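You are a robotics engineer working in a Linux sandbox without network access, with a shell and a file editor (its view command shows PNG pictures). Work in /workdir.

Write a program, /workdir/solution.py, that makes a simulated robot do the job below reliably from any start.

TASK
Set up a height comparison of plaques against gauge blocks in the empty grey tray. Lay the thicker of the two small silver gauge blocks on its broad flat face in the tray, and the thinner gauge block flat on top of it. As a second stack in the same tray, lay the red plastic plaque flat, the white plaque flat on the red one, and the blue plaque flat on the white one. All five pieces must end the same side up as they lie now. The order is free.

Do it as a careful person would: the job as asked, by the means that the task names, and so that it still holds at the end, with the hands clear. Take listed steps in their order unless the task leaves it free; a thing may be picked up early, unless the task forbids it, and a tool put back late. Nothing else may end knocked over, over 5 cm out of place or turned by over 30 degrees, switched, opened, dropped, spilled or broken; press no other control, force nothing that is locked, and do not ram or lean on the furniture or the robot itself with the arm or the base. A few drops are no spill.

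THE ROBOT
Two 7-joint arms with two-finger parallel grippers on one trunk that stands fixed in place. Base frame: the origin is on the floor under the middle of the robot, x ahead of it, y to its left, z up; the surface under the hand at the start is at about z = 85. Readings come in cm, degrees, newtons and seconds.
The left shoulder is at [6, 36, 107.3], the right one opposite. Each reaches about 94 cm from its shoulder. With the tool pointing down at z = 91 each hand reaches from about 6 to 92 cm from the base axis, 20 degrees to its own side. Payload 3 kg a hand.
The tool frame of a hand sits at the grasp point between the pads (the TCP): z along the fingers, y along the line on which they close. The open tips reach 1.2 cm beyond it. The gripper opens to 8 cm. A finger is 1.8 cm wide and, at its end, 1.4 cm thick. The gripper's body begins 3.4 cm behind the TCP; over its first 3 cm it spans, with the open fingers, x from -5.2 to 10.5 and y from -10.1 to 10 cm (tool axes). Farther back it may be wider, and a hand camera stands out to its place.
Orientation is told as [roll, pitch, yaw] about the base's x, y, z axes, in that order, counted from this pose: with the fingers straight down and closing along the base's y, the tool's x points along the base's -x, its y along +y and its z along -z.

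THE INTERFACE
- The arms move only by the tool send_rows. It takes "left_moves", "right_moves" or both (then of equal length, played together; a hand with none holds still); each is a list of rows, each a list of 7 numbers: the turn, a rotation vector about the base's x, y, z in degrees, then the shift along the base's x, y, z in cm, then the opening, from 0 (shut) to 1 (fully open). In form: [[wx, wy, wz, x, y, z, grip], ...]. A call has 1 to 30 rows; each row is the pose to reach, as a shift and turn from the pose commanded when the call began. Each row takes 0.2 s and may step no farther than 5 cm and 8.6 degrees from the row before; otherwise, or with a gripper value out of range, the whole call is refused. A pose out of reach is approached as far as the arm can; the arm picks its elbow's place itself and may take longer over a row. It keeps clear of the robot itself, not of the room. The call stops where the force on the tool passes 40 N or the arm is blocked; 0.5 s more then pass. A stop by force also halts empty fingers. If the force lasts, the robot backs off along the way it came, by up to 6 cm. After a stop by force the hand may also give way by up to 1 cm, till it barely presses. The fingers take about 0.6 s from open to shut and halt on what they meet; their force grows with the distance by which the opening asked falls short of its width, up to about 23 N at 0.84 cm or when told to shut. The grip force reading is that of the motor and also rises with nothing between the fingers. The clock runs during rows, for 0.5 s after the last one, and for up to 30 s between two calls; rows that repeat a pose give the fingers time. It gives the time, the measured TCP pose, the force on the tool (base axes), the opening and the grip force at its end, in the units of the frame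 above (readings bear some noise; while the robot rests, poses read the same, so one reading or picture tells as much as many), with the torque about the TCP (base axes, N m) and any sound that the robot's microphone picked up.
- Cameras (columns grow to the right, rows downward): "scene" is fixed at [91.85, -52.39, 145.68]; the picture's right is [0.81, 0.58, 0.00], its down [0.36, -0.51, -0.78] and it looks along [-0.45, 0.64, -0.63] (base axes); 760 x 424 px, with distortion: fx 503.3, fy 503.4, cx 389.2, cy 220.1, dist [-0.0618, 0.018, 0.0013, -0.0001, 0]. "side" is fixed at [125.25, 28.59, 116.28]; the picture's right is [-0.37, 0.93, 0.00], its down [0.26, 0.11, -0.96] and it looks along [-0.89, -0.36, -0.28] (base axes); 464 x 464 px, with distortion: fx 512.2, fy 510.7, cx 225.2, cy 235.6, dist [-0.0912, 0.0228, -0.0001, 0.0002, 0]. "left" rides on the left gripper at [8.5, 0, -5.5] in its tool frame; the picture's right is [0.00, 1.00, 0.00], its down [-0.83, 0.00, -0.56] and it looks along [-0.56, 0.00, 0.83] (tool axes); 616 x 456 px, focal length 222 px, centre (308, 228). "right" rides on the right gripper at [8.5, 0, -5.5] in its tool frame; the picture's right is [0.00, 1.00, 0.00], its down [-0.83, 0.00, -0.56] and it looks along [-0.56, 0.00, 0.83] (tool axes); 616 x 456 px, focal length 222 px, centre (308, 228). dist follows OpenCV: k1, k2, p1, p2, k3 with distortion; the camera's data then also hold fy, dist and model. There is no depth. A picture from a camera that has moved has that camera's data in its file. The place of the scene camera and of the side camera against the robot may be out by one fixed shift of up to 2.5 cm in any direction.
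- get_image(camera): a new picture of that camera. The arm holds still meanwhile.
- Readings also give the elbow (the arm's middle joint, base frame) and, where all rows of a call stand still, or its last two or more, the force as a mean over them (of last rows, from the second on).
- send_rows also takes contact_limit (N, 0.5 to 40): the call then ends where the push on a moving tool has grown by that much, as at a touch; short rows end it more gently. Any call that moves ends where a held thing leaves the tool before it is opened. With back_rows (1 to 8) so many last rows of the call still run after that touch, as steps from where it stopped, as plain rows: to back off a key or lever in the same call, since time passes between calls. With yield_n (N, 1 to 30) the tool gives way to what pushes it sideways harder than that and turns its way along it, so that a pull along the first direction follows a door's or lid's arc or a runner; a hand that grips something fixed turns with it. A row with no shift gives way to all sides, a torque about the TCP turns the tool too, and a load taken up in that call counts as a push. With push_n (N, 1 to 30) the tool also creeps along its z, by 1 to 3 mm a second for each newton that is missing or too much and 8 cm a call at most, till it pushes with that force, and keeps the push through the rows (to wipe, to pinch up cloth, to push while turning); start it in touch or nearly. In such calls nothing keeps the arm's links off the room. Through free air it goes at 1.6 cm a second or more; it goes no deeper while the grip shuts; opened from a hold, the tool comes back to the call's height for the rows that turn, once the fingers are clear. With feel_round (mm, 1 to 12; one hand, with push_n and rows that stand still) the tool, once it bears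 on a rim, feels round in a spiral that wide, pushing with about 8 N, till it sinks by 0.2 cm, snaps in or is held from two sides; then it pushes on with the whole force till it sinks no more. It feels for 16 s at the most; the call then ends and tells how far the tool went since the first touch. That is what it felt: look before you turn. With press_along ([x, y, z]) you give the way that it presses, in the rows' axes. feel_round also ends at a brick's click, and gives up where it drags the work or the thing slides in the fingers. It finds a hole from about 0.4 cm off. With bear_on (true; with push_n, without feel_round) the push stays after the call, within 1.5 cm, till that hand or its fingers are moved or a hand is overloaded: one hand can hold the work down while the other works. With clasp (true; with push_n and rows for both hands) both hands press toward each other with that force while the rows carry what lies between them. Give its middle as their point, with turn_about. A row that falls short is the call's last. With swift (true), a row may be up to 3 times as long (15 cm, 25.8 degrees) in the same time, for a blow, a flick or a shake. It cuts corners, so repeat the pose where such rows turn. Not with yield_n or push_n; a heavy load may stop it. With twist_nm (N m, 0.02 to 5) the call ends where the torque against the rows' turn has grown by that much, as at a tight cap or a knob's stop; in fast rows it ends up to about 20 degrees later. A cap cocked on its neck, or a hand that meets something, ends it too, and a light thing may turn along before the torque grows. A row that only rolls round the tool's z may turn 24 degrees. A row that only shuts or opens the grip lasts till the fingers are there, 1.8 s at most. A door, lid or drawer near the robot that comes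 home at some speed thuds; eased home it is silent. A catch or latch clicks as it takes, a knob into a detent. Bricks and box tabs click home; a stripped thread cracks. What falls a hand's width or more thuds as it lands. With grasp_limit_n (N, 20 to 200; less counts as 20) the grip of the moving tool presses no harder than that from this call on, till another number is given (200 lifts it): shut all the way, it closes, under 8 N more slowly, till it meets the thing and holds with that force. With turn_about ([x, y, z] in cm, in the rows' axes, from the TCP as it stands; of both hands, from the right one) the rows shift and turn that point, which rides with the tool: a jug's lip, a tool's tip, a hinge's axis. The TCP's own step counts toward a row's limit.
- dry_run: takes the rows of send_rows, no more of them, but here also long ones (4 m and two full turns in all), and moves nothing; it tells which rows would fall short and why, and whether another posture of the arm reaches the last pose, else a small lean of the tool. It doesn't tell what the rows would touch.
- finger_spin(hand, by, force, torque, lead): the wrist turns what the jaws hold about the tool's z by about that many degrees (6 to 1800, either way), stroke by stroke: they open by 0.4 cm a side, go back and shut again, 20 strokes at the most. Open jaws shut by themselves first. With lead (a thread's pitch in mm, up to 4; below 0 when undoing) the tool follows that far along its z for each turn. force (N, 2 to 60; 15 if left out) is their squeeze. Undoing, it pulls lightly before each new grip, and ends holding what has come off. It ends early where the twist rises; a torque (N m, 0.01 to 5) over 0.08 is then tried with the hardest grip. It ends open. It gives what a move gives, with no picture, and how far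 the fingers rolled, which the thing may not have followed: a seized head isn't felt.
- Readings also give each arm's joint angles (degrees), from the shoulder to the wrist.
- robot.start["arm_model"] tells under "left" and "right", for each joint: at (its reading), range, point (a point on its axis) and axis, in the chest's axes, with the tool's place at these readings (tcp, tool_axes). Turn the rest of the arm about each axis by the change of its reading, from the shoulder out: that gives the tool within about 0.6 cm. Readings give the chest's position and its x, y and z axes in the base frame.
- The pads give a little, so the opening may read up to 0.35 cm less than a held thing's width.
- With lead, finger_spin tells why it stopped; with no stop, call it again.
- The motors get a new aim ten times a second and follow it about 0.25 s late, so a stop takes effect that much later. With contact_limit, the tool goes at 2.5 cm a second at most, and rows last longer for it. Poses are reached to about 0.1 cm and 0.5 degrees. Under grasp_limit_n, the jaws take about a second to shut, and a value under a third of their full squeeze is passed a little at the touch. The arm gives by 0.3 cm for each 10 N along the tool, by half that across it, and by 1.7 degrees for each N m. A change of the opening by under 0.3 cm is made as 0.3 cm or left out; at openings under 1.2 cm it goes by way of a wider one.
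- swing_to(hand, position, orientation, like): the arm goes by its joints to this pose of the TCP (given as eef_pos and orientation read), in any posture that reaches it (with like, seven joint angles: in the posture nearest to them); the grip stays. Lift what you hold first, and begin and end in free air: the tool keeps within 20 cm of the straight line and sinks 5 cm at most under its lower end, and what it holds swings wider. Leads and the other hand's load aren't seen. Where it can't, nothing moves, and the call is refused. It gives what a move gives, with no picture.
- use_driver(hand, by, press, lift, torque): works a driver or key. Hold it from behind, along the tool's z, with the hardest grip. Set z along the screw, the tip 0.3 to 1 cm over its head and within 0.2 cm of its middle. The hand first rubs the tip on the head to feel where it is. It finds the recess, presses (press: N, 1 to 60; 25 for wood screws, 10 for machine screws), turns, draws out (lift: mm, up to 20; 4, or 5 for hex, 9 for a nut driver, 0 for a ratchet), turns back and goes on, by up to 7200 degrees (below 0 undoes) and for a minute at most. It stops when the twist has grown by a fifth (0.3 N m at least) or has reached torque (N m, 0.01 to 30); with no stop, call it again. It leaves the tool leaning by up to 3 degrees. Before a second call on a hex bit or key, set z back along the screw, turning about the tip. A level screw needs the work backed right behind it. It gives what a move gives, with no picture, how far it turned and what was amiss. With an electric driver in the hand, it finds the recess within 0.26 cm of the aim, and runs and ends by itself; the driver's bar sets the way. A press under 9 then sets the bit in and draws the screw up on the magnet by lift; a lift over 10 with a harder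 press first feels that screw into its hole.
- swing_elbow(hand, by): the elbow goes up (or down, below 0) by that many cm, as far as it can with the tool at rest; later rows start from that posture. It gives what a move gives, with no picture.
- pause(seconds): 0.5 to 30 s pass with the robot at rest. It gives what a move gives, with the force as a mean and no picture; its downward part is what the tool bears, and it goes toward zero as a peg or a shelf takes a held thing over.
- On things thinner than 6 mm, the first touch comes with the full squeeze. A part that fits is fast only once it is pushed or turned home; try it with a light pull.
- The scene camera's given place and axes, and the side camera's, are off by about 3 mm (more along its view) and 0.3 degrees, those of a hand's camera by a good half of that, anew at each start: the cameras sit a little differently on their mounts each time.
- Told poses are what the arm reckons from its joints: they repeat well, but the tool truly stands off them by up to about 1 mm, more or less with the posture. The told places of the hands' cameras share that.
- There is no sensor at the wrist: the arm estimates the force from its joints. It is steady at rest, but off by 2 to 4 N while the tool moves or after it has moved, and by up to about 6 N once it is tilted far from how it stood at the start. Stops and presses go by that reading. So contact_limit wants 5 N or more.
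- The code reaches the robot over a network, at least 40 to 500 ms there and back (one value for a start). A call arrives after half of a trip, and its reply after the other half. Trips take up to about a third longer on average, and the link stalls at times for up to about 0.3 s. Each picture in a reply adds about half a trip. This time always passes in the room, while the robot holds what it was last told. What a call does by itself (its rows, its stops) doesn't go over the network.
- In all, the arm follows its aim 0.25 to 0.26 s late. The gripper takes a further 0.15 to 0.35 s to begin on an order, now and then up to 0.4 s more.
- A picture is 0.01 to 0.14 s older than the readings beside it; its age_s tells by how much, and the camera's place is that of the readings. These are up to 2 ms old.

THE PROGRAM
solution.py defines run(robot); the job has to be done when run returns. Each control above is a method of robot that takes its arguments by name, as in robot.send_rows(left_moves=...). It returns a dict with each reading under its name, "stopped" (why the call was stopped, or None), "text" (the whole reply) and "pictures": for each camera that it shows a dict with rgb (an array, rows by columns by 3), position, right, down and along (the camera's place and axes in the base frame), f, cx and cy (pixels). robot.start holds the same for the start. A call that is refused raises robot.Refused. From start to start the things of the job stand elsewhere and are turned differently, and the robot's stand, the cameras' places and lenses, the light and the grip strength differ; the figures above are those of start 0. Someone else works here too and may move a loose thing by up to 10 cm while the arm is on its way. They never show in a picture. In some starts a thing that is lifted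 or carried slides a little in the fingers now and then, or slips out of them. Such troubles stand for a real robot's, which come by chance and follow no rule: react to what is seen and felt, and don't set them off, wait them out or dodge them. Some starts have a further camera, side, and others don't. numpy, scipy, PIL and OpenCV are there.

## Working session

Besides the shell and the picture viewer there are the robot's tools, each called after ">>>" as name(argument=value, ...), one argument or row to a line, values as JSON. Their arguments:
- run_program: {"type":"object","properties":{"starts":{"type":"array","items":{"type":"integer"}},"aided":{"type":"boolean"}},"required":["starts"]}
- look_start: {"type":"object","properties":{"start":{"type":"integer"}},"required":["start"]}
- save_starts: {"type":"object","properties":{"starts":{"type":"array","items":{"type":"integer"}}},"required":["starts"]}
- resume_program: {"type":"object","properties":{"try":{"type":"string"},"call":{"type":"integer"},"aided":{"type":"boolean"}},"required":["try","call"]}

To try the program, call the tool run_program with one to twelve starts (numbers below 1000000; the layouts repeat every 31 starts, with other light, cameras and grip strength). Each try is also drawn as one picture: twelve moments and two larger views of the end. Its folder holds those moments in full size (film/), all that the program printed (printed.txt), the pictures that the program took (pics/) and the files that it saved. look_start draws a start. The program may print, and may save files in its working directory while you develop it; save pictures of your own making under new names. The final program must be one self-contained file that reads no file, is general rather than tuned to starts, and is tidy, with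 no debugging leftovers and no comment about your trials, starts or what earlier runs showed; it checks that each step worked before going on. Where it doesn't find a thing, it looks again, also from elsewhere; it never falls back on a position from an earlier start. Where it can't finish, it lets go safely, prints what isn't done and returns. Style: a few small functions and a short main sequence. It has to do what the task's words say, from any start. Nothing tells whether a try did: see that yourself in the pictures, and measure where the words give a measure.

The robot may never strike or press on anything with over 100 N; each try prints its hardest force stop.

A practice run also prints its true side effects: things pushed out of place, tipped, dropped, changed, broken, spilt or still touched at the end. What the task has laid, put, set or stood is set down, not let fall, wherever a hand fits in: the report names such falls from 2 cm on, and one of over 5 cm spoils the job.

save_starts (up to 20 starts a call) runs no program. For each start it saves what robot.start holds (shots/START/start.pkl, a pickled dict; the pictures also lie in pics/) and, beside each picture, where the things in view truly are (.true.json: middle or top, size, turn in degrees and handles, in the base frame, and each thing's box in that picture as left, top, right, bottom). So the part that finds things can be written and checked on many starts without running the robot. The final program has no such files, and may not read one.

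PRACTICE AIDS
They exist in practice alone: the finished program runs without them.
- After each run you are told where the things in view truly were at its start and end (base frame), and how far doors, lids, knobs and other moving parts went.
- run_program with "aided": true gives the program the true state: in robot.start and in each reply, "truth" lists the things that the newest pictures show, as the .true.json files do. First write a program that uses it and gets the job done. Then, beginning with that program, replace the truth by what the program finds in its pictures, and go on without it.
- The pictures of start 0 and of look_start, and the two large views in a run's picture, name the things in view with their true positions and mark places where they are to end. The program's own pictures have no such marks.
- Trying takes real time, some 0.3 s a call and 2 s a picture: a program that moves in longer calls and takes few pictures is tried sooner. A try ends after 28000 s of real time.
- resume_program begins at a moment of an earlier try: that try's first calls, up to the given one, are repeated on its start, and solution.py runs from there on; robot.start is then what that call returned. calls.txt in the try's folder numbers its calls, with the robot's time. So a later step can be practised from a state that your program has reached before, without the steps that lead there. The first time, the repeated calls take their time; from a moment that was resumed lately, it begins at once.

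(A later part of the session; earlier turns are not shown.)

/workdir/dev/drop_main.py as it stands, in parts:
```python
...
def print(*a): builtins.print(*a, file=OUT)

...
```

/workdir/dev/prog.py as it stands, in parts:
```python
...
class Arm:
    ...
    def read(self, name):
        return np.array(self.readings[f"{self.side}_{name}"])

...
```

>>> run_program(
  starts=[7,13,14,18,23,25,26,29],
  aided=true,
)

```text
start 7: the program ran to its end; ended at 335 s after 171 calls; force stops 0; side effects: done tray was pushed out of place; picture: runs/015_start7/film.png
truly, at the start (base frame, cm): gauge block middle [44.4, 9.4, 85.5], turned -109.0 degrees; tested sample tray top [72.7, -3.2, 85.4], turned -100.0 degrees; gauge block middle [46.9, -8.9, 85.2], turned 63.0 degrees; test plaque middle [45.6, -21.2, 85.2], turned 115.0 degrees; test plaque middle [71.6, 14.9, 85.2], turned -45.0 degrees; test plaque middle [62.0, 18.1, 85.2], turned -156.0 degrees; thickness gauge zero button middle [70.1, 43.4, 97.6], slid to -0.0 (shut 0.0, open 0.3); thickness gauge spindle middle [72.0, 45.0, 100.7], slid to -0.0 (shut 0.0, open 3.5); white door switch plunger middle [65.6, -22.9, 88.7], slid to -0.0 (shut 0.0, open 0.8); thickness gauge on button middle [70.1, 46.6, 97.6], slid to -0.0 (shut 0.0, open 0.3); door switch middle [65.6, -22.9, 86.7], turned -95.0 degrees; grey door switch plunger middle [65.7, -28.6, 88.7], slid to -0.0 (shut 0.0, open 0.8); second white door switch plunger middle [72.3, -23.0, 88.7], slid to -0.0 (shut 0.0, open 0.8); door switch middle [65.7, -28.6, 86.7], turned -85.0 degrees; second grey door switch plunger middle [72.0, -28.8, 88.7], slid to -0.0 (shut 0.0, open 0.8); door switch middle [72.3, -23.0, 86.7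], turned -88.0 degrees
truly, at the end (base frame, cm): 
truly, parts that move: thickness gauge zero button slides from 0 (shut) to 3 (open) mm: -0 at the start, -0 to -0 on the way, -0 at the end; thickness gauge spindle slides from 0 (shut) to 35 (open) mm: -0 at the start, -0 to -0 on the way, -0 at the end; white door switch plunger slides from 0 (shut) to 8 (open) mm: -0 at the start, -0 to -0 on the way, -0 at the end; thickness gauge on button slides from 0 (shut) to 3 (open) mm: -0 at the start, -0 to -0 on the way, -0 at the end; grey door switch plunger slides from 0 (shut) to 8 (open) mm: -0 at the start, -0 to -0 on the way, -0 at the end; second white door switch plunger slides from 0 (shut) to 8 (open) mm: -0 at the start, -0 to -0 on the way, -0 at the end; second grey door switch plunger slides from 0 (shut) to 8 (open) mm: -0 at the start, -0 to -0 on the way, -0 at the end; black door switch plunger slides from 0 (shut) to 8 (open) mm: -0 at the start, -0 to -0 on the way, -0 at the end

start 13: the program ran to its end; ended at 356 s after 172 calls; force stops 0; side effects: done tray was pushed out of place; picture: runs/015_start13/film.png
truly, at the start (base frame, cm): gauge block middle [47.7, 2.6, 85.5], turned -119.0 degrees; tested sample tray top [73.0, -8.9, 85.4], turned -167.0 degrees; gauge block middle [51.5, -13.3, 85.2], turned 71.0 degrees; test plaque middle [54.4, -21.6, 85.2], turned -166.0 degrees; test plaque middle [76.1, 9.1, 85.2], turned 28.0 degrees; test plaque middle [66.7, 13.0, 85.2], turned -55.0 degrees; white door switch plunger middle [74.0, -29.3, 88.7], slid to -0.0 (shut 0.0, open 0.8); grey door switch plunger middle [74.1, -35.0, 88.7], slid to -0.0 (shut 0.0, open 0.8); door switch middle [74.0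, -29.3, 86.7], turned -95.0 degrees; door switch middle [74.1, -35.0, 86.7], turned -85.0 degrees; black door switch plunger middle [73.4, -41.6, 88.7], slid to -0.0 (shut 0.0, open 0.8); door switch middle [73.4, -41.6, 86.7], turned -91.0 degrees; sample tray middle [77.0, -35.4, 86.1], turned -90.0 degrees; thickness gauge spindle middle [77.0, 45.0, 100.7], slid to -0.0 (shut 0.0, open 3.5); second white door switch plunger middle [80.7, -29.4, 88.7], slid to -0.0 (shut 0.0, open 0.8); second grey door switch plunger middle [80.4, -35.2, 88.7], slid to -0.0 (shut 0.0, open 0.8)
truly, at the end (base frame, cm): gauge block middle [54.8, -14.3, 86.0], turned 100.0 degrees; tested sample tray top [79.3, -8.9, 85.4], turned -175.0 degrees; gauge block middle [70.7, -6.4, 85.6], turned 96.0 degrees; test plaque middle [53.3, -22.0, 85.2], turned -163.0 degrees; test plaque middle [76.1, 9.1, 85.2], turned 28.0 degrees; test plaque middle [66.7, 13.0, 85.2], turned -55.0 degrees; sample tray middle [79.3, -8.9, 86.1], turned -175.0 degrees; white door switch plunger middle [74.0, -29.3, 88.7], slid to -0.0 (shut 0.0, open 0.8); door switch middle [74.0, -29.3, 86.7], turned -95.0 degrees; second white door switch plunger middle [80.7, -29.4, 88.7], slid to -0.0 (shut 0.0, open 0.8); door switch middle [80.7, -29.4, 86.7], turned -88.0 degrees; grey door switch plunger middle [74.1, -35.0, 88.7], slid to -0.0 (shut 0.0, open 0.8); door switch middle [74.1, -35.0, 86.7], turned -85.0 degrees; island bench switches drawer middle [55.8, -13.6, 68.9], slid to 0.0 (shut 0.0, open 42.0); second grey door switch plunger middle [80.4, -35.2, 88.7], slid to -0.0 (shut 0.0, open 0.8); lamp module middle [84.0, 21.6, 86.1], turned -90.0 degrees
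truly, parts that move: white door switch plunger slides from 0 (shut) to 8 (open) mm: -0 at the start, -0 to -0 on the way, -0 at the end; grey door switch plunger slides from 0 (shut) to 8 (open) mm: -0 at the start, -0 to -0 on the way, -0 at the end; black door switch plunger slides from 0 (shut) to 8 (open) mm: -0 at the start, -0 to -0 on the way, -0 at the end; thickness gauge spindle slides from 0 (shut) to 35 (open) mm: -0 at the start, -0 to -0 on the way, -0 at the end; second white door switch plunger slides from 0 (shut) to 8 (open) mm: -0 at the start, -0 to -0 on the way, -0 at the end; second grey door switch plunger slides from 0 (shut) to 8 (open) mm: -0 at the start, -0 to -0 on the way, -0 at the end; abrader power switch turns from -7 (shut) to 7 (open) degrees: -7 at the start, -7 to -7 on the way, -7 at the end; abrader rubs dial turns from 0 (shut) to 70 (open) degrees: -0 at the start, -0 to -0 on the way, -0 at the end

start 14: the program ran to its end; ended at 458 s after 221 calls; force stops 0; side effects: done tray was pushed out of place; picture: runs/015_start14/film.png
truly, at the start (base frame, cm): gauge block middle [47.5, 3.3, 85.5], turned 60.0 degrees; tested sample tray top [68.0, -10.0, 85.4], turned -71.0 degrees; gauge block middle [50.4, -7.5, 85.2], turned -70.0 degrees; test plaque middle [44.0, -19.2, 85.2], turned -169.0 degrees; test plaque middle [71.3, 7.1, 85.2], turned 2.0 degrees; test plaque middle [62.9, 18.1, 85.2], turned 9.0 degrees; thickness gauge zero button middle [70.1, 43.4, 97.6], slid to -0.0 (shut 0.0, open 0.3); thickness gauge spindle middle [72.0, 45.0, 100.7], slid to -0.0 (shut 0.0, open 3.5); thickness gauge on button middle [70.1, 46.6, 97.6], slid to -0.0 (shut 0.0, open 0.3); white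 door switch plunger middle [69.0, -29.4, 88.7], slid to -0.0 (shut 0.0, open 0.8); door switch middle [69.0, -29.4, 86.7], turned -95.0 degrees; grey door switch plunger middle [69.1, -35.1, 88.7], slid to -0.0 (shut 0.0, open 0.8); door switch middle [69.1, -35.1, 86.7], turned -85.0 degrees; black door switch plunger middle [68.4, -41.7, 88.7], slid to -0.0 (shut 0.0, open 0.8); sample tray middle [68.0, -10.0, 86.1], turned -71.0 degrees; second white door switch plunger middle [75.7, -29.5, 88.7], slid to -0.0 (shut 0.0, open 0.8)
truly, at the end (base frame, cm): gauge block middle [50.9, -18.3, 86.0], turned -58.0 degrees; tested sample tray top [57.0, -11.9, 85.4], turned -58.0 degrees; gauge block middle [48.0, -13.2, 86.0], turned -58.0 degrees; test plaque middle [44.0, -19.2, 85.2], turned -169.0 degrees; test plaque middle [71.3, 7.1, 85.2], turned 2.0 degrees; test plaque middle [62.9, 18.1, 85.2], turned 9.0 degrees; sample tray middle [57.0, -11.9, 86.1], turned -58.0 degrees; white door switch plunger middle [69.0, -29.4, 88.7], slid to -0.0 (shut 0.0, open 0.8); door switch middle [69.0, -29.4, 86.7], turned -95.0 degrees; grey door switch plunger middle [69.1, -35.1, 88.7], slid to -0.0 (shut 0.0, open 0.8); door switch middle [69.1, -35.1, 86.7], turned -85.0 degrees; second white door switch plunger middle [75.7, -29.5, 88.7], slid to -0.0 (shut 0.0, open 0.8); door switch middle [75.7, -29.5, 86.7], turned -88.0 degrees; sample tray middle [72.0, -35.5, 86.1], turned -90.0 degrees; black door switch plunger middle [68.4, -41.7, 88.7], slid to -0.0 (shut 0.0, open 0.8); second grey door switch plunger middle [75.4, -35.3, 88.7], slid to -0.0 (shut 0.0, open 0.8)
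truly, parts that move: thickness gauge zero button slides from 0 (shut) to 3 (open) mm: -0 at the start, -0 to -0 on the way, -0 at the end; thickness gauge spindle slides from 0 (shut) to 35 (open) mm: -0 at the start, -0 to -0 on the way, -0 at the end; thickness gauge on button slides from 0 (shut) to 3 (open) mm: -0 at the start, -0 to -0 on the way, -0 at the end; white door switch plunger slides from 0 (shut) to 8 (open) mm: -0 at the start, -0 to -0 on the way, -0 at the end; grey door switch plunger slides from 0 (shut) to 8 (open) mm: -0 at the start, -0 to -0 on the way, -0 at the end; black door switch plunger slides from 0 (shut) to 8 (open) mm: -0 at the start, -0 to -0 on the way, -0 at the end; second white door switch plunger slides from 0 (shut) to 8 (open) mm: -0 at the start, -0 to -0 on the way, -0 at the end; abrader power switch turns from -7 (shut) to 7 (open) degrees: -7 at the start, -7 to -7 on the way, -7 at the end

start 18: the program ran to its end; ended at 818 s after 396 calls; force stops 0; side effects: none; picture: runs/015_start18/film.png
truly, at the start (base frame, cm): gauge block middle [49.8, 12.4, 85.5], turned -153.0 degrees; tested sample tray top [71.4, -6.5, 85.4], turned 12.0 degrees; gauge block middle [52.0, -2.4, 85.2], turned -143.0 degrees; test plaque middle [49.6, -18.0, 85.2], turned 68.0 degrees; test plaque middle [66.9, 14.4, 85.2], turned -130.0 degrees; test plaque middle [56.2, 15.0, 85.2], turned -90.0 degrees; white door switch plunger middle [64.2, -22.9, 88.7], slid to -0.0 (shut 0.0, open 0.8); grey door switch plunger middle [64.3, -28.6, 88.7], slid to -0.0 (shut 0.0, open 0.8); door switch middle [64.2, -22.9, 86.7], turned -95.0 degrees; door switch middle [64.3, -28.6, 86.7], turned -85.0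 degrees; second white door switch plunger middle [70.9, -23.0, 88.7], slid to -0.0 (shut 0.0, open 0.8); black door switch plunger middle [63.6, -35.2, 88.7], slid to -0.0 (shut 0.0, open 0.8); second grey door switch plunger middle [70.6, -28.8, 88.7], slid to -0.0 (shut 0.0, open 0.8); door switch middle [70.9, -23.0, 86.7], turned -88.0 degrees; door switch middle [63.6, -35.2, 86.7], turned -91.0 degrees; sample tray middle [67.2, -29.0, 86.1], turned -90.0 degrees
truly, at the end (base frame, cm): gauge block middle [58.0, -13.9, 86.7], turned 123.0 degrees; tested sample tray top [69.8, -5.9, 85.4], turned 17.0 degrees; gauge block middle [57.8, -5.2, 86.0], turned 107.0 degrees; test plaque middle [46.6, -26.2, 85.2], turned 69.0 degrees; test plaque middle [66.9, 14.4, 85.2], turned -130.0 degrees; test plaque middle [56.2, 15.0, 85.2], turned -90.0 degrees; sample tray middle [69.8, -5.9, 86.1], turned 17.0 degrees; white door switch plunger middle [64.2, -22.9, 88.7], slid to -0.0 (shut 0.0, open 0.8); door switch middle [64.2, -22.9, 86.7], turned -95.0 degrees; second white door switch plunger middle [70.9, -23.0, 88.7], slid to -0.0 (shut 0.0, open 0.8); door switch middle [70.9, -23.0, 86.7], turned -88.0 degrees; grey door switch plunger middle [64.3, -28.6, 88.7], slid to -0.0 (shut 0.0, open 0.8); door switch middle [64.3, -28.6, 86.7], turned -85.0 degrees; second grey door switch plunger middle [70.6, -28.8, 88.7], slid to -0.0 (shut 0.0, open 0.8); sample tray middle [67.2, -29.0, 86.1], turned -90.0 degrees; door switch middle [70.6, -28.8, 86.7], turned -98.0 degrees
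truly, parts that move: white door switch plunger slides from 0 (shut) to 8 (open) mm: -0 at the start, -0 to -0 on the way, -0 at the end; grey door switch plunger slides from 0 (shut) to 8 (open) mm: -0 at the start, -0 to -0 on the way, -0 at the end; second white door switch plunger slides from 0 (shut) to 8 (open) mm: -0 at the start, -0 to -0 on the way, -0 at the end; black door switch plunger slides from 0 (shut) to 8 (open) mm: -0 at the start, -0 to -0 on the way, -0 at the end; second grey door switch plunger slides from 0 (shut) to 8 (open) mm: -0 at the start, -0 to -0 on the way, -0 at the end; abrader power switch turns from -7 (shut) to 7 (open) degrees: -7 at the start, -7 to -7 on the way, -7 at the end; thickness gauge spindle slides from 0 (shut) to 35 (open) mm: -0 at the start, -0 to -0 on the way, -0 at the end; abrader rubs dial turns from 0 (shut) to 70 (open) degrees: -0 at the start, -0 to -0 on the way, -0 at the end

start 23: the program ran to its end; ended at 458 s after 198 calls; force stops 0; side effects: done tray was pushed out of place; done tray was dropped, not set down; picture: runs/015_start23/film.png
truly, at the start (base frame, cm): gauge block middle [49.2, 12.4, 85.5], turned 107.0 degrees; tested sample tray top [72.8, -0.9, 85.4], turned -81.0 degrees; gauge block middle [50.0, -2.1, 85.2], turned -133.0 degrees; test plaque middle [50.4, -14.1, 85.2], turned 134.0 degrees; test plaque middle [74.6, 24.1, 85.2], turned -104.0 degrees; test plaque middle [62.1, 20.3, 85.2], turned -133.0 degrees; thickness gauge zero button middle [75.1, 48.4, 97.6], slid to -0.0 (shut 0.0, open 0.3); thickness gauge spindle middle [77.0, 50.0, 100.7], slid to -0.0 (shut 0.0, open 3.5); white door switch plunger middle [74.0, -22.2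, 88.7], slid to -0.0 (shut 0.0, open 0.8); door switch middle [74.0, -22.2, 86.7], turned -95.0 degrees; grey door switch plunger middle [74.1, -27.9, 88.7], slid to -0.0 (shut 0.0, open 0.8); door switch middle [74.1, -27.9, 86.7], turned -85.0 degrees; sample tray middle [72.8, -0.9, 86.1], turned -81.0 degrees; thickness gauge middle [80.0, 50.0, 93.7], turned -90.0 degrees; black door switch plunger middle [73.4, -34.5, 88.7], slid to -0.0 (shut 0.0, open 0.8); second white door switch plunger middle [80.7, -22.3, 88.7], slid to -0.0 (shut 0.0, open 0.8)
truly, at the end (base frame, cm): 
truly, parts that move: thickness gauge zero button slides from 0 (shut) to 3 (open) mm: -0 at the start, -0 to -0 on the way, -0 at the end; thickness gauge spindle slides from 0 (shut) to 35 (open) mm: -0 at the start, -0 to -0 on the way, -0 at the end; white door switch plunger slides from 0 (shut) to 8 (open) mm: -0 at the start, -0 to -0 on the way, -0 at the end; grey door switch plunger slides from 0 (shut) to 8 (open) mm: -0 at the start, -0 to -0 on the way, -0 at the end; black door switch plunger slides from 0 (shut) to 8 (open) mm: -0 at the start, -0 to -0 on the way, -0 at the end; second white door switch plunger slides from 0 (shut) to 8 (open) mm: -0 at the start, -0 to -0 on the way, -0 at the end; life tester preset dial turns from 0 (shut) to 120 (open) degrees: 0 at the start, 0 to 0 on the way, 0 at the end; abrader power switch turns from -7 (shut) to 7 (open) degrees: -7 at the start, -7 to -7 on the way, -7 at the end

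start 25: the program ran to its end; ended at 766 s after 382 calls; force stops 0; side effects: done tray was pushed out of place; picture: runs/015_start25/film.png
truly, at the start (base frame, cm): gauge block middle [49.7, 2.3, 85.5], turned -169.0 degrees; tested sample tray top [74.5, -6.9, 85.4], turned 160.0 degrees; gauge block middle [53.7, -13.0, 85.2], turned -139.0 degrees; test plaque middle [49.1, -21.3, 85.2], turned 87.0 degrees; test plaque middle [68.3, 19.1, 85.2], turned 80.0 degrees; test plaque middle [58.3, 16.2, 85.2], turned 112.0 degrees; white door switch plunger middle [74.0, -28.4, 88.7], slid to -0.0 (shut 0.0, open 0.8); grey door switch plunger middle [74.1, -34.1, 88.7], slid to -0.0 (shut 0.0, open 0.8); door switch middle [74.0, -28.4, 86.7], turned -95.0 degrees; door switch middle [74.1, -34.1, 86.7], turned -85.0 degrees; black door switch plunger middle [73.4, -40.7, 88.7], slid to -0.0 (shut 0.0, open 0.8); door switch middle [73.4, -40.7, 86.7], turned -91.0 degrees; thickness gauge spindle middle [77.0, 45.0, 100.7], slid to -0.0 (shut 0.0, open 3.5); sample tray middle [77.0, -34.5, 86.1], turned -90.0 degrees; second white door switch plunger middle [80.7, -28.5, 88.7], slid to -0.0 (shut 0.0, open 0.8); thickness gauge on button middle [75.1, 46.6, 97.6], slid to -0.0 (shut 0.0, open 0.3)
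truly, at the end (base frame, cm): 
truly, parts that move: white door switch plunger slides from 0 (shut) to 8 (open) mm: -0 at the start, -0 to -0 on the way, -0 at the end; grey door switch plunger slides from 0 (shut) to 8 (open) mm: -0 at the start, -0 to -0 on the way, -0 at the end; black door switch plunger slides from 0 (shut) to 8 (open) mm: -0 at the start, -0 to -0 on the way, -0 at the end; thickness gauge spindle slides from 0 (shut) to 35 (open) mm: -0 at the start, -0 to -0 on the way, -0 at the end; second white door switch plunger slides from 0 (shut) to 8 (open) mm: -0 at the start, -0 to -0 on the way, -0 at the end; thickness gauge on button slides from 0 (shut) to 3 (open) mm: -0 at the start, -0 to -0 on the way, -0 at the end; second grey door switch plunger slides from 0 (shut) to 8 (open) mm: -0 at the start, -0 to -0 on the way, -0 at the end; abrader power switch turns from -7 (shut) to 7 (open) degrees: -7 at the start, -7 to -7 on the way, -7 at the end

start 26: the program ran to its end; ended at 263 s after 131 calls; force stops 0; side effects: none; picture: runs/015_start26/film.png
truly, at the start (base frame, cm): gauge block middle [50.3, 9.8, 85.5], turned 98.0 degrees; tested sample tray top [72.7, -8.9, 85.4], turned 98.0 degrees; gauge block middle [46.3, -5.8, 85.2], turned 14.0 degrees; test plaque middle [55.0, -22.4, 85.2], turned -163.0 degrees; test plaque middle [71.2, 14.9, 85.2], turned 96.0 degrees; test plaque middle [57.9, 13.2, 85.2], turned 110.0 degrees; white door switch plunger middle [69.0, -29.7, 88.7], slid to -0.0 (shut 0.0, open 0.8); door switch middle [69.0, -29.7, 86.7], turned -95.0 degrees; second white door switch plunger middle [75.7, -29.8, 88.7], slid to -0.0 (shut 0.0, open 0.8); grey door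 switch plunger middle [69.1, -35.4, 88.7], slid to -0.0 (shut 0.0, open 0.8); door switch middle [75.7, -29.8, 86.7], turned -88.0 degrees; door switch middle [69.1, -35.4, 86.7], turned -85.0 degrees; second grey door switch plunger middle [75.4, -35.6, 88.7], slid to -0.0 (shut 0.0, open 0.8); sample tray middle [72.0, -35.8, 86.1], turned -90.0 degrees; door switch middle [75.4, -35.6, 86.7], turned -98.0 degrees; black door switch plunger middle [68.4, -42.0, 88.7], slid to -0.0 (shut 0.0, open 0.8)
truly, at the end (base frame, cm): 
truly, parts that move: white door switch plunger slides from 0 (shut) to 8 (open) mm: -0 at the start, -0 to -0 on the way, -0 at the end; second white door switch plunger slides from 0 (shut) to 8 (open) mm: -0 at the start, -0 to -0 on the way, -0 at the end; grey door switch plunger slides from 0 (shut) to 8 (open) mm: -0 at the start, -0 to -0 on the way, -0 at the end; second grey door switch plunger slides from 0 (shut) to 8 (open) mm: -0 at the start, -0 to -0 on the way, -0 at the end; black door switch plunger slides from 0 (shut) to 8 (open) mm: -0 at the start, -0 to -0 on the way, -0 at the end; abrader power switch turns from -7 (shut) to 7 (open) degrees: -7 at the start, -7 to -7 on the way, -7 at the end; life tester preset dial turns from 0 (shut) to 120 (open) degrees: 0 at the start, 0 to 0 on the way, 0 at the end; thickness gauge zero button slides from 0 (shut) to 3 (open) mm: -0 at the start, -0 to -0 on the way, -0 at the end

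start 29: the program ran to its end; ended at 569 s after 280 calls; force stops 0; side effects: done tray was pushed out of place; picture: runs/015_start29/film.png
truly, at the start (base frame, cm): gauge block middle [50.6, 13.4, 85.5], turned -142.0 degrees; tested sample tray top [76.2, 3.0, 85.4], turned 80.0 degrees; gauge block middle [47.3, -0.4, 85.2], turned 152.0 degrees; test plaque middle [51.7, -13.3, 85.2], turned 154.0 degrees; test plaque middle [72.7, 20.8, 85.2], turned 70.0 degrees; test plaque middle [55.1, 26.4, 85.2], turned -138.0 degrees; white door switch plunger middle [65.5, -17.9, 88.7], slid to -0.0 (shut 0.0, open 0.8); second white door switch plunger middle [72.2, -18.0, 88.7], slid to -0.0 (shut 0.0, open 0.8); door switch middle [65.5, -17.9, 86.7], turned -95.0 degrees; grey door switch plunger middle [65.6, -23.6, 88.7], slid to -0.0 (shut 0.0, open 0.8); door switch middle [72.2, -18.0, 86.7], turned -88.0 degrees; second grey door switch plunger middle [71.9, -23.8, 88.7], slid to -0.0 (shut 0.0, open 0.8); door switch middle [65.6, -23.6, 86.7], turned -85.0 degrees; door switch middle [71.9, -23.8, 86.7], turned -98.0 degrees; sample tray middle [68.5, -24.0, 86.1], turned -90.0 degrees; black door switch plunger middle [64.9, -30.2, 88.7], slid to -0.0 (shut 0.0, open 0.8)
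truly, at the end (base frame, cm): gauge block middle [50.4, 6.6, 86.0], turned 78.0 degrees; tested sample tray top [59.5, 8.4, 85.4], turned 78.0 degrees; gauge block middle [52.0, 12.8, 86.0], turned 78.0 degrees; test plaque middle [51.7, -13.3, 85.2], turned 154.0 degrees; test plaque middle [72.7, 20.8, 85.2], turned 70.0 degrees; test plaque middle [55.1, 26.4, 85.2], turned -138.0 degrees; sample tray middle [59.5, 8.4, 86.1], turned 78.0 degrees; life tester preset dial middle [43.9, -66.2, 108.5], turned to 0.0 degrees (shut 0.0, open 120.0); lamp module middle [75.5, 33.0, 86.1], turned -90.0 degrees; black door switch plunger middle [64.9, -30.2, 88.7], slid to -0.0 (shut 0.0, open 0.8); white door switch plunger middle [65.5, -17.9, 88.7], slid to -0.0 (shut 0.0, open 0.8); door switch middle [65.5, -17.9, 86.7], turned -95.0 degrees; door switch middle [64.9, -30.2, 86.7], turned -91.0 degrees; grey door switch plunger middle [65.6, -23.6, 88.7], slid to -0.0 (shut 0.0, open 0.8); second white door switch plunger middle [72.2, -18.0, 88.7], slid to -0.0 (shut 0.0, open 0.8); door switch middle [65.6, -23.6, 86.7], turned -85.0 degrees
truly, parts that move: white door switch plunger slides from 0 (shut) to 8 (open) mm: -0 at the start, -0 to -0 on the way, -0 at the end; second white door switch plunger slides from 0 (shut) to 8 (open) mm: -0 at the start, -0 to -0 on the way, -0 at the end; grey door switch plunger slides from 0 (shut) to 8 (open) mm: -0 at the start, -0 to -0 on the way, -0 at the end; second grey door switch plunger slides from 0 (shut) to 8 (open) mm: -0 at the start, -0 to -0 on the way, -0 at the end; black door switch plunger slides from 0 (shut) to 8 (open) mm: -0 at the start, -0 to -0 on the way, -0 at the end; thickness gauge on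 button slides from 0 (shut) to 3 (open) mm: -0 at the start, -0 to -0 on the way, -0 at the end; abrader power switch turns from -7 (shut) to 7 (open) degrees: -7 at the start, -7 to -7 on the way, -7 at the end; thickness gauge spindle slides from 0 (shut) to 35 (open) mm: -0 at the start, -0 to -0 on the way, -0 at the end
```

```bash
cd /workdir/runs && python3 - <<'EOF'
import glob,collections
rows=[]
for f in sorted(glob.glob('015_*/log.txt')):
    for l in open(f):
        p=l.split()
        if p[0]=='DROP':
            b,a=float(p[5]),float(p[6])
            if 20<b<160: continue
            res='same' if abs(a-b)<60 else 'side' if 60<=a<=120 else 'flip'
            rows.append((p[1],float(p[2]),int(p[3]),float(p[4]),res,a,float(p[8])))
print(len(rows))
for h in (2.7,4.5):
    for ac in (0,45,90):
        r=sorted([x for x in rows if x[1]==h and x[2]==ac],key=lambda x:x[3])
        print(h,ac,dict(collections.Counter(x[4] for x in r)),' '.join('%s%.1f%s'%('K' if x[0]=='thick' else 'n',x[3],{'same':'','side':'S','flip':'F'}[x[4]]) for x in r))
EOF
head -30 015_start14/log.txt
```

```text
77
2.7 0 {'same': 14, 'flip': 1} n-1.4 K-0.9 n-0.8 K-0.6 n-0.5 n-0.1 n-0.1 n0.8 K0.9 n0.9F n1.5 n1.7 n1.7 n1.8 n1.9
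2.7 45 {'same': 6, 'flip': 4, 'side': 4} n-1.9 n-1.9 n-1.7F K-1.7F n-1.3 K-0.8 K0.2S n0.3S n0.5 n0.6F n0.8 K1.2F K1.3S n1.5S
2.7 90 {'same': 6, 'side': 2, 'flip': 2} n-1.5 n-1.2 K-1.0S n-1.0F n-0.1 n-0.0S K1.0 n1.0F n1.3 n1.5
4.5 0 {'flip': 12, 'same': 2} K-1.8F n-1.6F K-1.2F n-1.0F n-0.8F K-0.8F n-0.7F n-0.6F K-0.5F n0.1F n0.7 n0.8F K1.0F K1.7
4.5 45 {'flip': 5, 'side': 2, 'same': 6} n-1.7F n-1.1S n-0.7F n-0.5F K-0.3 n-0.3F K0.0 K0.1F K0.1 K0.3S n0.9 n0.9 K1.0
4.5 90 {'same': 6, 'flip': 2, 'side': 3} n-1.2 n-0.8 n-0.5 n-0.2F K0.4S K0.4S K0.7 n0.9S n1.0 n1.1F n1.6
DROP thick 4.5 90 0.71 0 0 0 4.6
DROP thick 2.7 0 0.9 0 50 0 0.5
DROP thick 4.5 90 0.19 50 0 0 5.3
DROP thick 4.5 45 -0.31 0 0 0 2.4
fail thick 0
DROP thick 2.7 45 -0.81 0 34 0 1.0
fail thin 0
fail thin 0
fail thin 0
DROP thin 2.7 45 0.27 0 90 0 1.5
DROP thick 4.5 45 0.14 0 0 90 3.7
DROP thick 4.5 90 0.43 0 90 90 4.5
```

```bash
cd /workdir/runs && python3 - <<'EOF'
import glob,re
for f in sorted(glob.glob('0[01][0-4,6-9]_*/log.txt')+glob.glob('005_*/log.txt')):
    if f.startswith('015'): continue
    t=open(f).read()
    if ' lower ' in t:
        v=re.findall(r'lower (-?[\d.]+) \(\) ',t)
        print(f[:12],' '.join(v))
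    else:
        v=re.findall(r'laid .*? err \[(.*?)\]',t)
        print(f[:12],' | '.join(re.sub(r'\s+',' ',x.strip()) for x in v))
EOF
grep -c . 015_start23/log.txt; cat 015_start23/log.txt
```

```text
005_start0/l -0. -0.05 0.01 | 0.14 0.04 0.01 | -0.01 0.01 0.02 | 0.03 -0.01 -0.07 | 0.07 -0.03 0.04 | 0.08 0.01 -0.02
005_start20/ -0.01 0.05 -0.03 | 0.02 0. -0.04 | 0.09 0.01 0.09 | -0.05 -0.12 -0.01 | 0.01 0.02 0.13 | 0.03 -0.03 -0.01 | 0.03 0.01 0.11
005_start21/ 0.02 -0.01 -0.05 | 0. 0.01 -0.04 | 0.03 0.1 -0.02 | 0.07 0.07 0.01 | 0.05 -0.02 -0.04 | 0.04 -0.06 -0.01
005_start5/l 0.07 -0.05 -0.08 | 0.01 0.04 -0.08 | -0.02 0.02 -0.04 | 0. -0.05 -0.05 | 0.03 0.05 -0.07 | 0.09 0. -0.04
006_start1/l -0.01 0.02 0.01 | 0.08 0.01 0.2 | -0. -0.05 -0.1 | 0.13 -0.04 -0.08 | 0.05 0.06 -0.18
006_start13/ -0.01 0.03 -0.02 | 0.02 -0.03 -0.04 | -0.02 -0.02 -0.05 | 0.07 0.05 -0.06 | 0.08 0.06 -0.06
006_start19/ -0. 0.09 -0.05 | 0.01 0.08 -0.05 | 0.02 0. -0.07 | -0.01 -0.06 -0.06 | 0.04 0. -0.07
006_start2/l 0.05 0.1 0.11 | 0.04 0.07 0.65 | 0.01 0.02 -0.04 | -0.03 -0.08 0.08 | 0.03 -0.07 -0.01 | 0.07 -0.05 0.09 | 0.08 0.01 -0.06
006_start27/ -0.01 -0.05 -0.04 | 0.03 -0.06 0.26 | 0.04 -0.01 -0.06 | 0.03 -0. -0.04 | 0.06 0.07 -0.06
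006_start30/ 0.07 0.02 -0.01 | 0.09 0.06 0.01 | 0.06 -0.06 -0.03 | 0. 0.02 -0.09 | 0.1 -0.07 -0.04
006_start6/l 0.07 -0.02 -0.03 | 0.01 0.03 -0.03 | 0.07 -0. 0.01 | 0.01 0.04 -0.01 | 0.04 -0.06 0.12 | -0.01 0. 0.26 | 0.11 0.01 0.22
006_start8/l 0.11 0. -0.02 | 0.06 -0.02 -0.04 | 0.11 -0.1 -0.03 | 0.03 0. -0.04 | 0.11 -0.02 -0.04
007_start10/ -0.01 -0.06 -0.06 | -0.01 0. -0.08 | 0.09 0. -0.09 | 0. -0.04 -0.05 | 0.09 -0.09 -0.08
007_start11/ 0.04 0.02 -0.06 | 0.02 0.01 -0.07 | -0.06 -0.06 -0.05 | 0.09 0.02 -0.02 | 0.12 -0.01 -0.03 | 0.08 0.01 -0.07
007_start12/ 0.08 -0.02 -0.02 | 0.07 0.05 -0.03 | -0.01 0.04 -0.09 | 0.04 0. -0.09 | 0.09 0.02 -0.09
007_start14/ 0.04 0.01 -0.03 | -0.03 -0.01 0.24 | 0.07 -0.01 0.31 | 0.01 -0.07 -0.03 | 0.02 -0.11 0.03
007_start15/ 0.03 -0.01 -0.08 | 0.09 0.02 -0.08 | 0.03 -0.01 -0.1 | -0.04 -0.01 -0.09 | 0.09 0.04 -0.03 | 0. 0.02 -0.08 | 0.15 0.01 0.32
007_start16/ 0.04 0.02 0.22 | -0.02 0.02 -0.09 | 0.03 0.11 -0.09 | -0.06 -0.1 -0.05 | 0.08 -0.02 -0.09 | -0.03 0.03 -0.09
007_start3/l -0.01 0.02 0.03 | 0.02 0.03 0.01 | 0.02 0. -0.04 | 0.12 -0.03 -0.07 | 0.08 -0.03 -0.06
007_start4/l -0.02 -0.05 -0.03 | 0.05 0.01 -0.03 | 0.07 0.05 0.01 | -0.03 -0.08 0.02 | 0.06 0.02 -0.02 | 0.09 0.05 -0.03
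007_start7/l 0.03 0.01 -0.07 | 0.03 0.01 -0.06 | 0.12 0. -0.09 | -0.05 -0.08 -0.39
007_start9/l 0.06 0.01 -0.01 | 0. 0.09 0.44 | 0.08 0.03 -0.03 | 0.09 0.02 -0.03 | 0.07 0. -0.03
008_start17/ 
008_start18/ 
008_start22/ 
008_start23/ 
008_start24/ 
008_start25/ 
009_start26/ 0.43 0.02 0.29 -0.03 0.16 -0.04 -0.07 0.20 2.31 -0.04 -0.03
009_start28/ -0.08 0.23 -0.09 -0.11 -0.13 0.00
012_start14/ -0.05 0.05 -0.05 -0.04 0.01
012_start19/ 0.04 -0.01 -0.07 -0.07
012_start2/l 0.90 0.07 0.07 -0.04 -0.03
012_start20/ 0.02 0.01
012_start29/ -0.06 0.16 -0.05 -0.12 0.11
012_start7/l -0.06 -0.05 0.73 -0.05 -0.03 -0.02
013_start20/ -0.33 -0.03 0.05 -0.02 -0.01 -0.02 0.09 0.04
014_start34/ -0.03 -0.05 -0.03 -0.02 0.29 -0.11 0.47 -0.01 0.96 0.00 1.08 -0.03 -0.05 0.96 0.04 0.94 -0.02 1.03 0.01 0.94 0.06 1.08 0.14 0.89 0.05 1.03 0.04 0.97 -0.01
014_start40/ -0.03 0.09 0.05
014_start43/ -0.06 -0.05 -0.02 -0.03 -0.03
014_start48/ -0.05 -0.04 -0.09 -0.05 0.45 -0.05 -0.06
014_start54/ -0.04 0.00 -0.01
014_start56/ 0.00 -0.03 -0.04 -0.04 -0.05
19
DROP thick 2.7 45 0.22 0 62 0 1.4
DROP thick 4.5 45 0.96 0 0 0 6.7
fail thick 0
DROP thick 2.7 0 -0.95 0 32 0 1.1
DROP thick 4.5 0 -1.1 32 180 0 4.2
DROP thin 2.7 90 -1.24 0 0 0 0.3
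DROP thin 4.5 0 0.7 0 0 90 2.0
fail thin 0
fail thin 0
fail thin 0
fail thin 0
fail thick 180
fail thick 180
fail thick 180
fail thick 180
fail thick 180
fail thick 180
fail thin 0
fail thin 0
```

View /workdir/runs/015_start23/film.png

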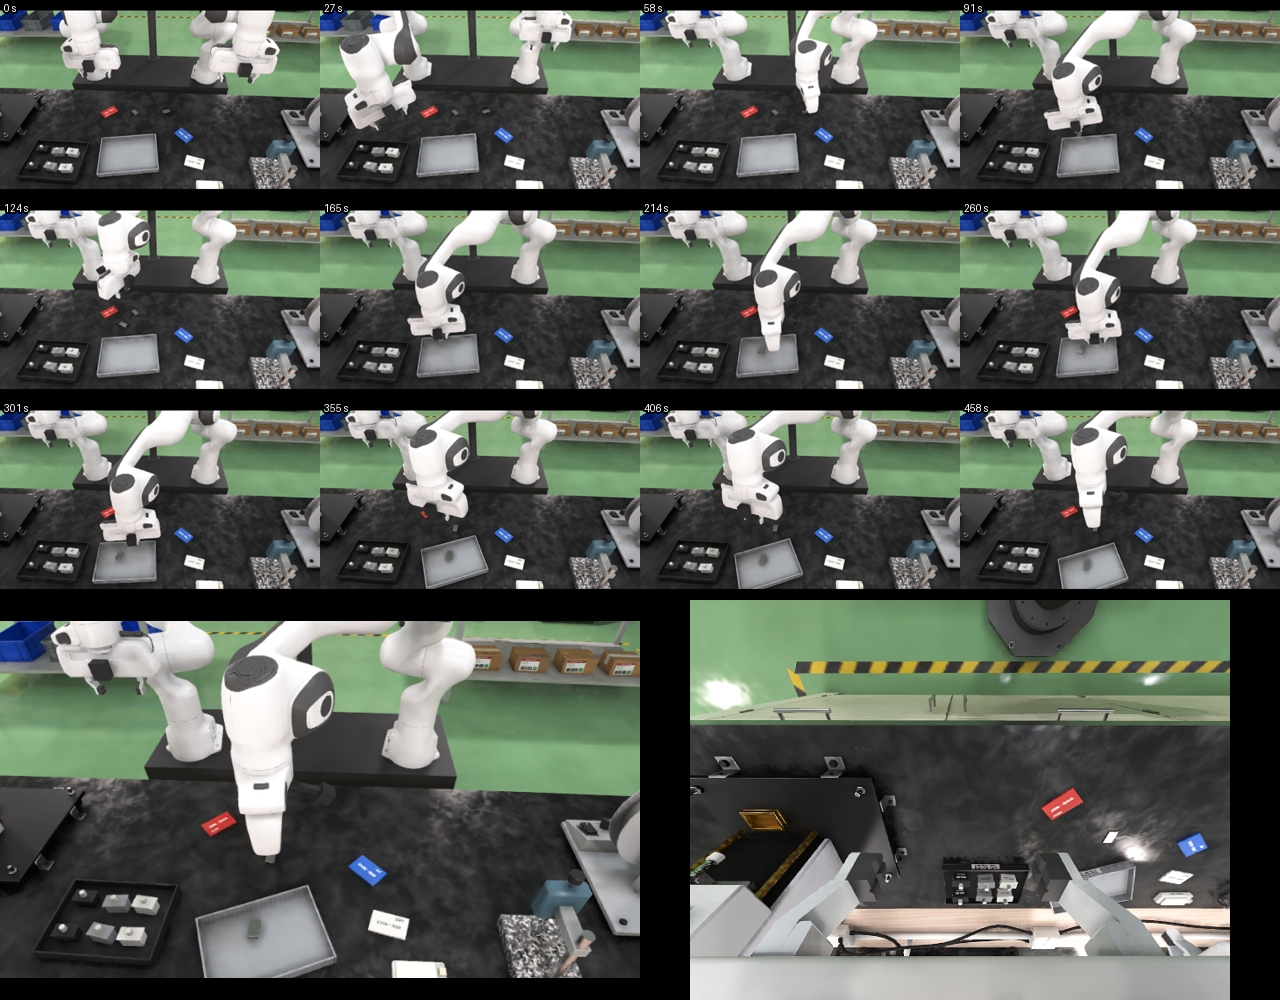

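```bash
cd /workdir/runs && cat 015_*/log.txt | awk '$1=="DROP" && $3==2.7' | sort -k4,4n -k5,5n; cd ../dev; cat t10.py t12.py rec2.py
```

```text
DROP thin 2.7 0 -1.35 0 32 90 0.6
DROP thick 2.7 0 -0.95 0 32 0 1.1
DROP thin 2.7 0 -0.77 0 0 90 1.6
DROP thick 2.7 0 -0.63 0 42 0 0.9
DROP thin 2.7 0 -0.53 0 32 0 1.2
DROP thin 2.7 0 -0.09 0 0 90 0.2
DROP thin 2.7 0 -0.07 180 146 0 1.6
DROP thin 2.7 0 0.75 0 40 0 0.8
DROP thick 2.7 0 0.9 0 50 0 0.5
DROP thin 2.7 0 0.95 180 0 90 2.8
DROP thin 2.7 0 1.47 0 41 0 0.6
DROP thin 2.7 0 1.67 180 180 0 1.2
DROP thin 2.7 0 1.74 180 180 0 1.0
DROP thin 2.7 0 1.77 0 0 90 0.4
DROP thin 2.7 0 1.91 180 180 0 0.2
DROP thin 2.7 45 -1.95 180 180 0 0.2
DROP thin 2.7 45 -1.94 180 180 90 1.5
DROP thin 2.7 45 -1.74 0 180 0 2.2
DROP thick 2.7 45 -1.72 0 180 0 2.3
DROP thin 2.7 45 -1.31 180 180 90 0.7
DROP thick 2.7 45 -0.81 0 34 0 1.0
DROP thick 2.7 45 0.22 0 62 0 1.4
DROP thin 2.7 45 0.27 0 90 0 1.5
DROP thin 2.7 45 0.48 0 0 90 1.2
DROP thin 2.7 45 0.59 180 0 90 2.1
DROP thin 2.7 45 0.77 180 180 0 1.4
DROP thick 2.7 45 1.21 180 0 0 2.3
DROP thick 2.7 45 1.26 0 90 0 1.7
DROP thin 2.7 45 1.34 32 0 0 1.6
DROP thin 2.7 45 1.54 180 90 0 0.1
DROP thin 2.7 45 1.77 41 41 0 0.7
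DROP thin 2.7 90 -1.96 40 180 0 1.6
DROP thin 2.7 90 -1.51 0 0 0 22.3
DROP thin 2.7 90 -1.24 0 0 0 0.3
DROP thick 2.7 90 -1.02 0 90 90 2.8
DROP thin 2.7 90 -1.01 0 180 0 2.2
DROP thin 2.7 90 -0.06 180 180 0 0.1
DROP thin 2.7 90 -0.03 180 113 90 0.9
DROP thick 2.7 90 0.98 0 0 0 6.8
DROP thin 2.7 90 1.02 180 0 0 1.6
DROP thin 2.7 90 1.32 180 180 90 4.5
DROP thin 2.7 90 1.49 0 0 0 0.2
from rec import *
rng=np.random.default_rng(1)
for d in sorted(glob.glob('../runs/008*'))[int(sys.argv[1])::2]:
    L=load(d); S=surveys(L); sc=Scene()
    for s in S:
        near=[l for l in L if l['tag']=='near' and l['count']==s[0]['count']-1]
        T=s[-1]['things']
        if near:
            n=near[-1]['name']; sc.things[n]=replace(sc.things[n],xy=T[n].xy+rng.normal(size=2)*1.2,top=86.5,yaw=T[n].yaw+rng.normal()*10,pitch=0,roll=0)
        V=[mkview(l) for l in s]; t0=time.time(); sc.update(V)
        o=[]
        for n,t in T.items():
            b=sc.things.get(n)
            if n in sc.missing: o.append(f'{n} MISSING'); continue
            e=apart(b,t); bad=e>.45 or abs(b.top-t.top)>.45 or abs(b.tilt()-s[-1]['tilt'][n])>8 or abs(wrap(b.yaw-t.yaw))>5
            o.append('%s%s %.2f'%('!!' if bad else '',n,support(V,b))+(' e%.1f dz%.1f t%.0f/%d a%.0f'%(e,b.top-t.top,b.tilt(),s[-1]['tilt'][n],wrap(b.yaw-t.yaw)) if bad else ''))
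        print(d[-2:],s[0]['count'],'%.1fs'%(time.time()-t0),'dh %.2f'%((sc.things['thick'].top-T['thick'].top)-(sc.things['thin'].top-T['thin'].top)),'; '.join(o),flush=True)
from rec2 import *
for d in sorted(glob.glob('../runs/008*')+glob.glob('../runs/009*'))[int(sys.argv[1])::2]:
    L=load(d) if '008' in d else load2(d); o=[]
    for s in surveys(L)[:3]:
        T=s[-1]['things'] or true_blocks(s); sc=Scene(); V=[mkview(l) for l in s]; sc.update(V)
        a,b=sc.things['thick'],sc.things['thin']
        o.append('%s d%.2f (e%.2f %.2f s%.2f %.2f)'%(sc.missing or '',a.top-b.top,apart(a,T['thick']),apart(b,T['thin']),support(V,a),support(V,b)))
    print(d[-2:],*o,flush=True)
from rec import *
def load2(d):
    L=pickle.load(open(d+'/log.pkl','rb'))
    for l in L: l['pic']['rgb']=cv2.imdecode(l['pic']['rgb'],1)
    return L
def true_blocks(s):
    T={}
    for l in s:
        for t in l.get('truth',[]):
            if t['name']=='gauge block':
                n='thick' if min(t['size'])>.7 else 'thin'; T[n]=Box(SIZES[n],np.array(t['centre'][:2]),t['foot_top_z'][1],t['yaw'])
    return T
```

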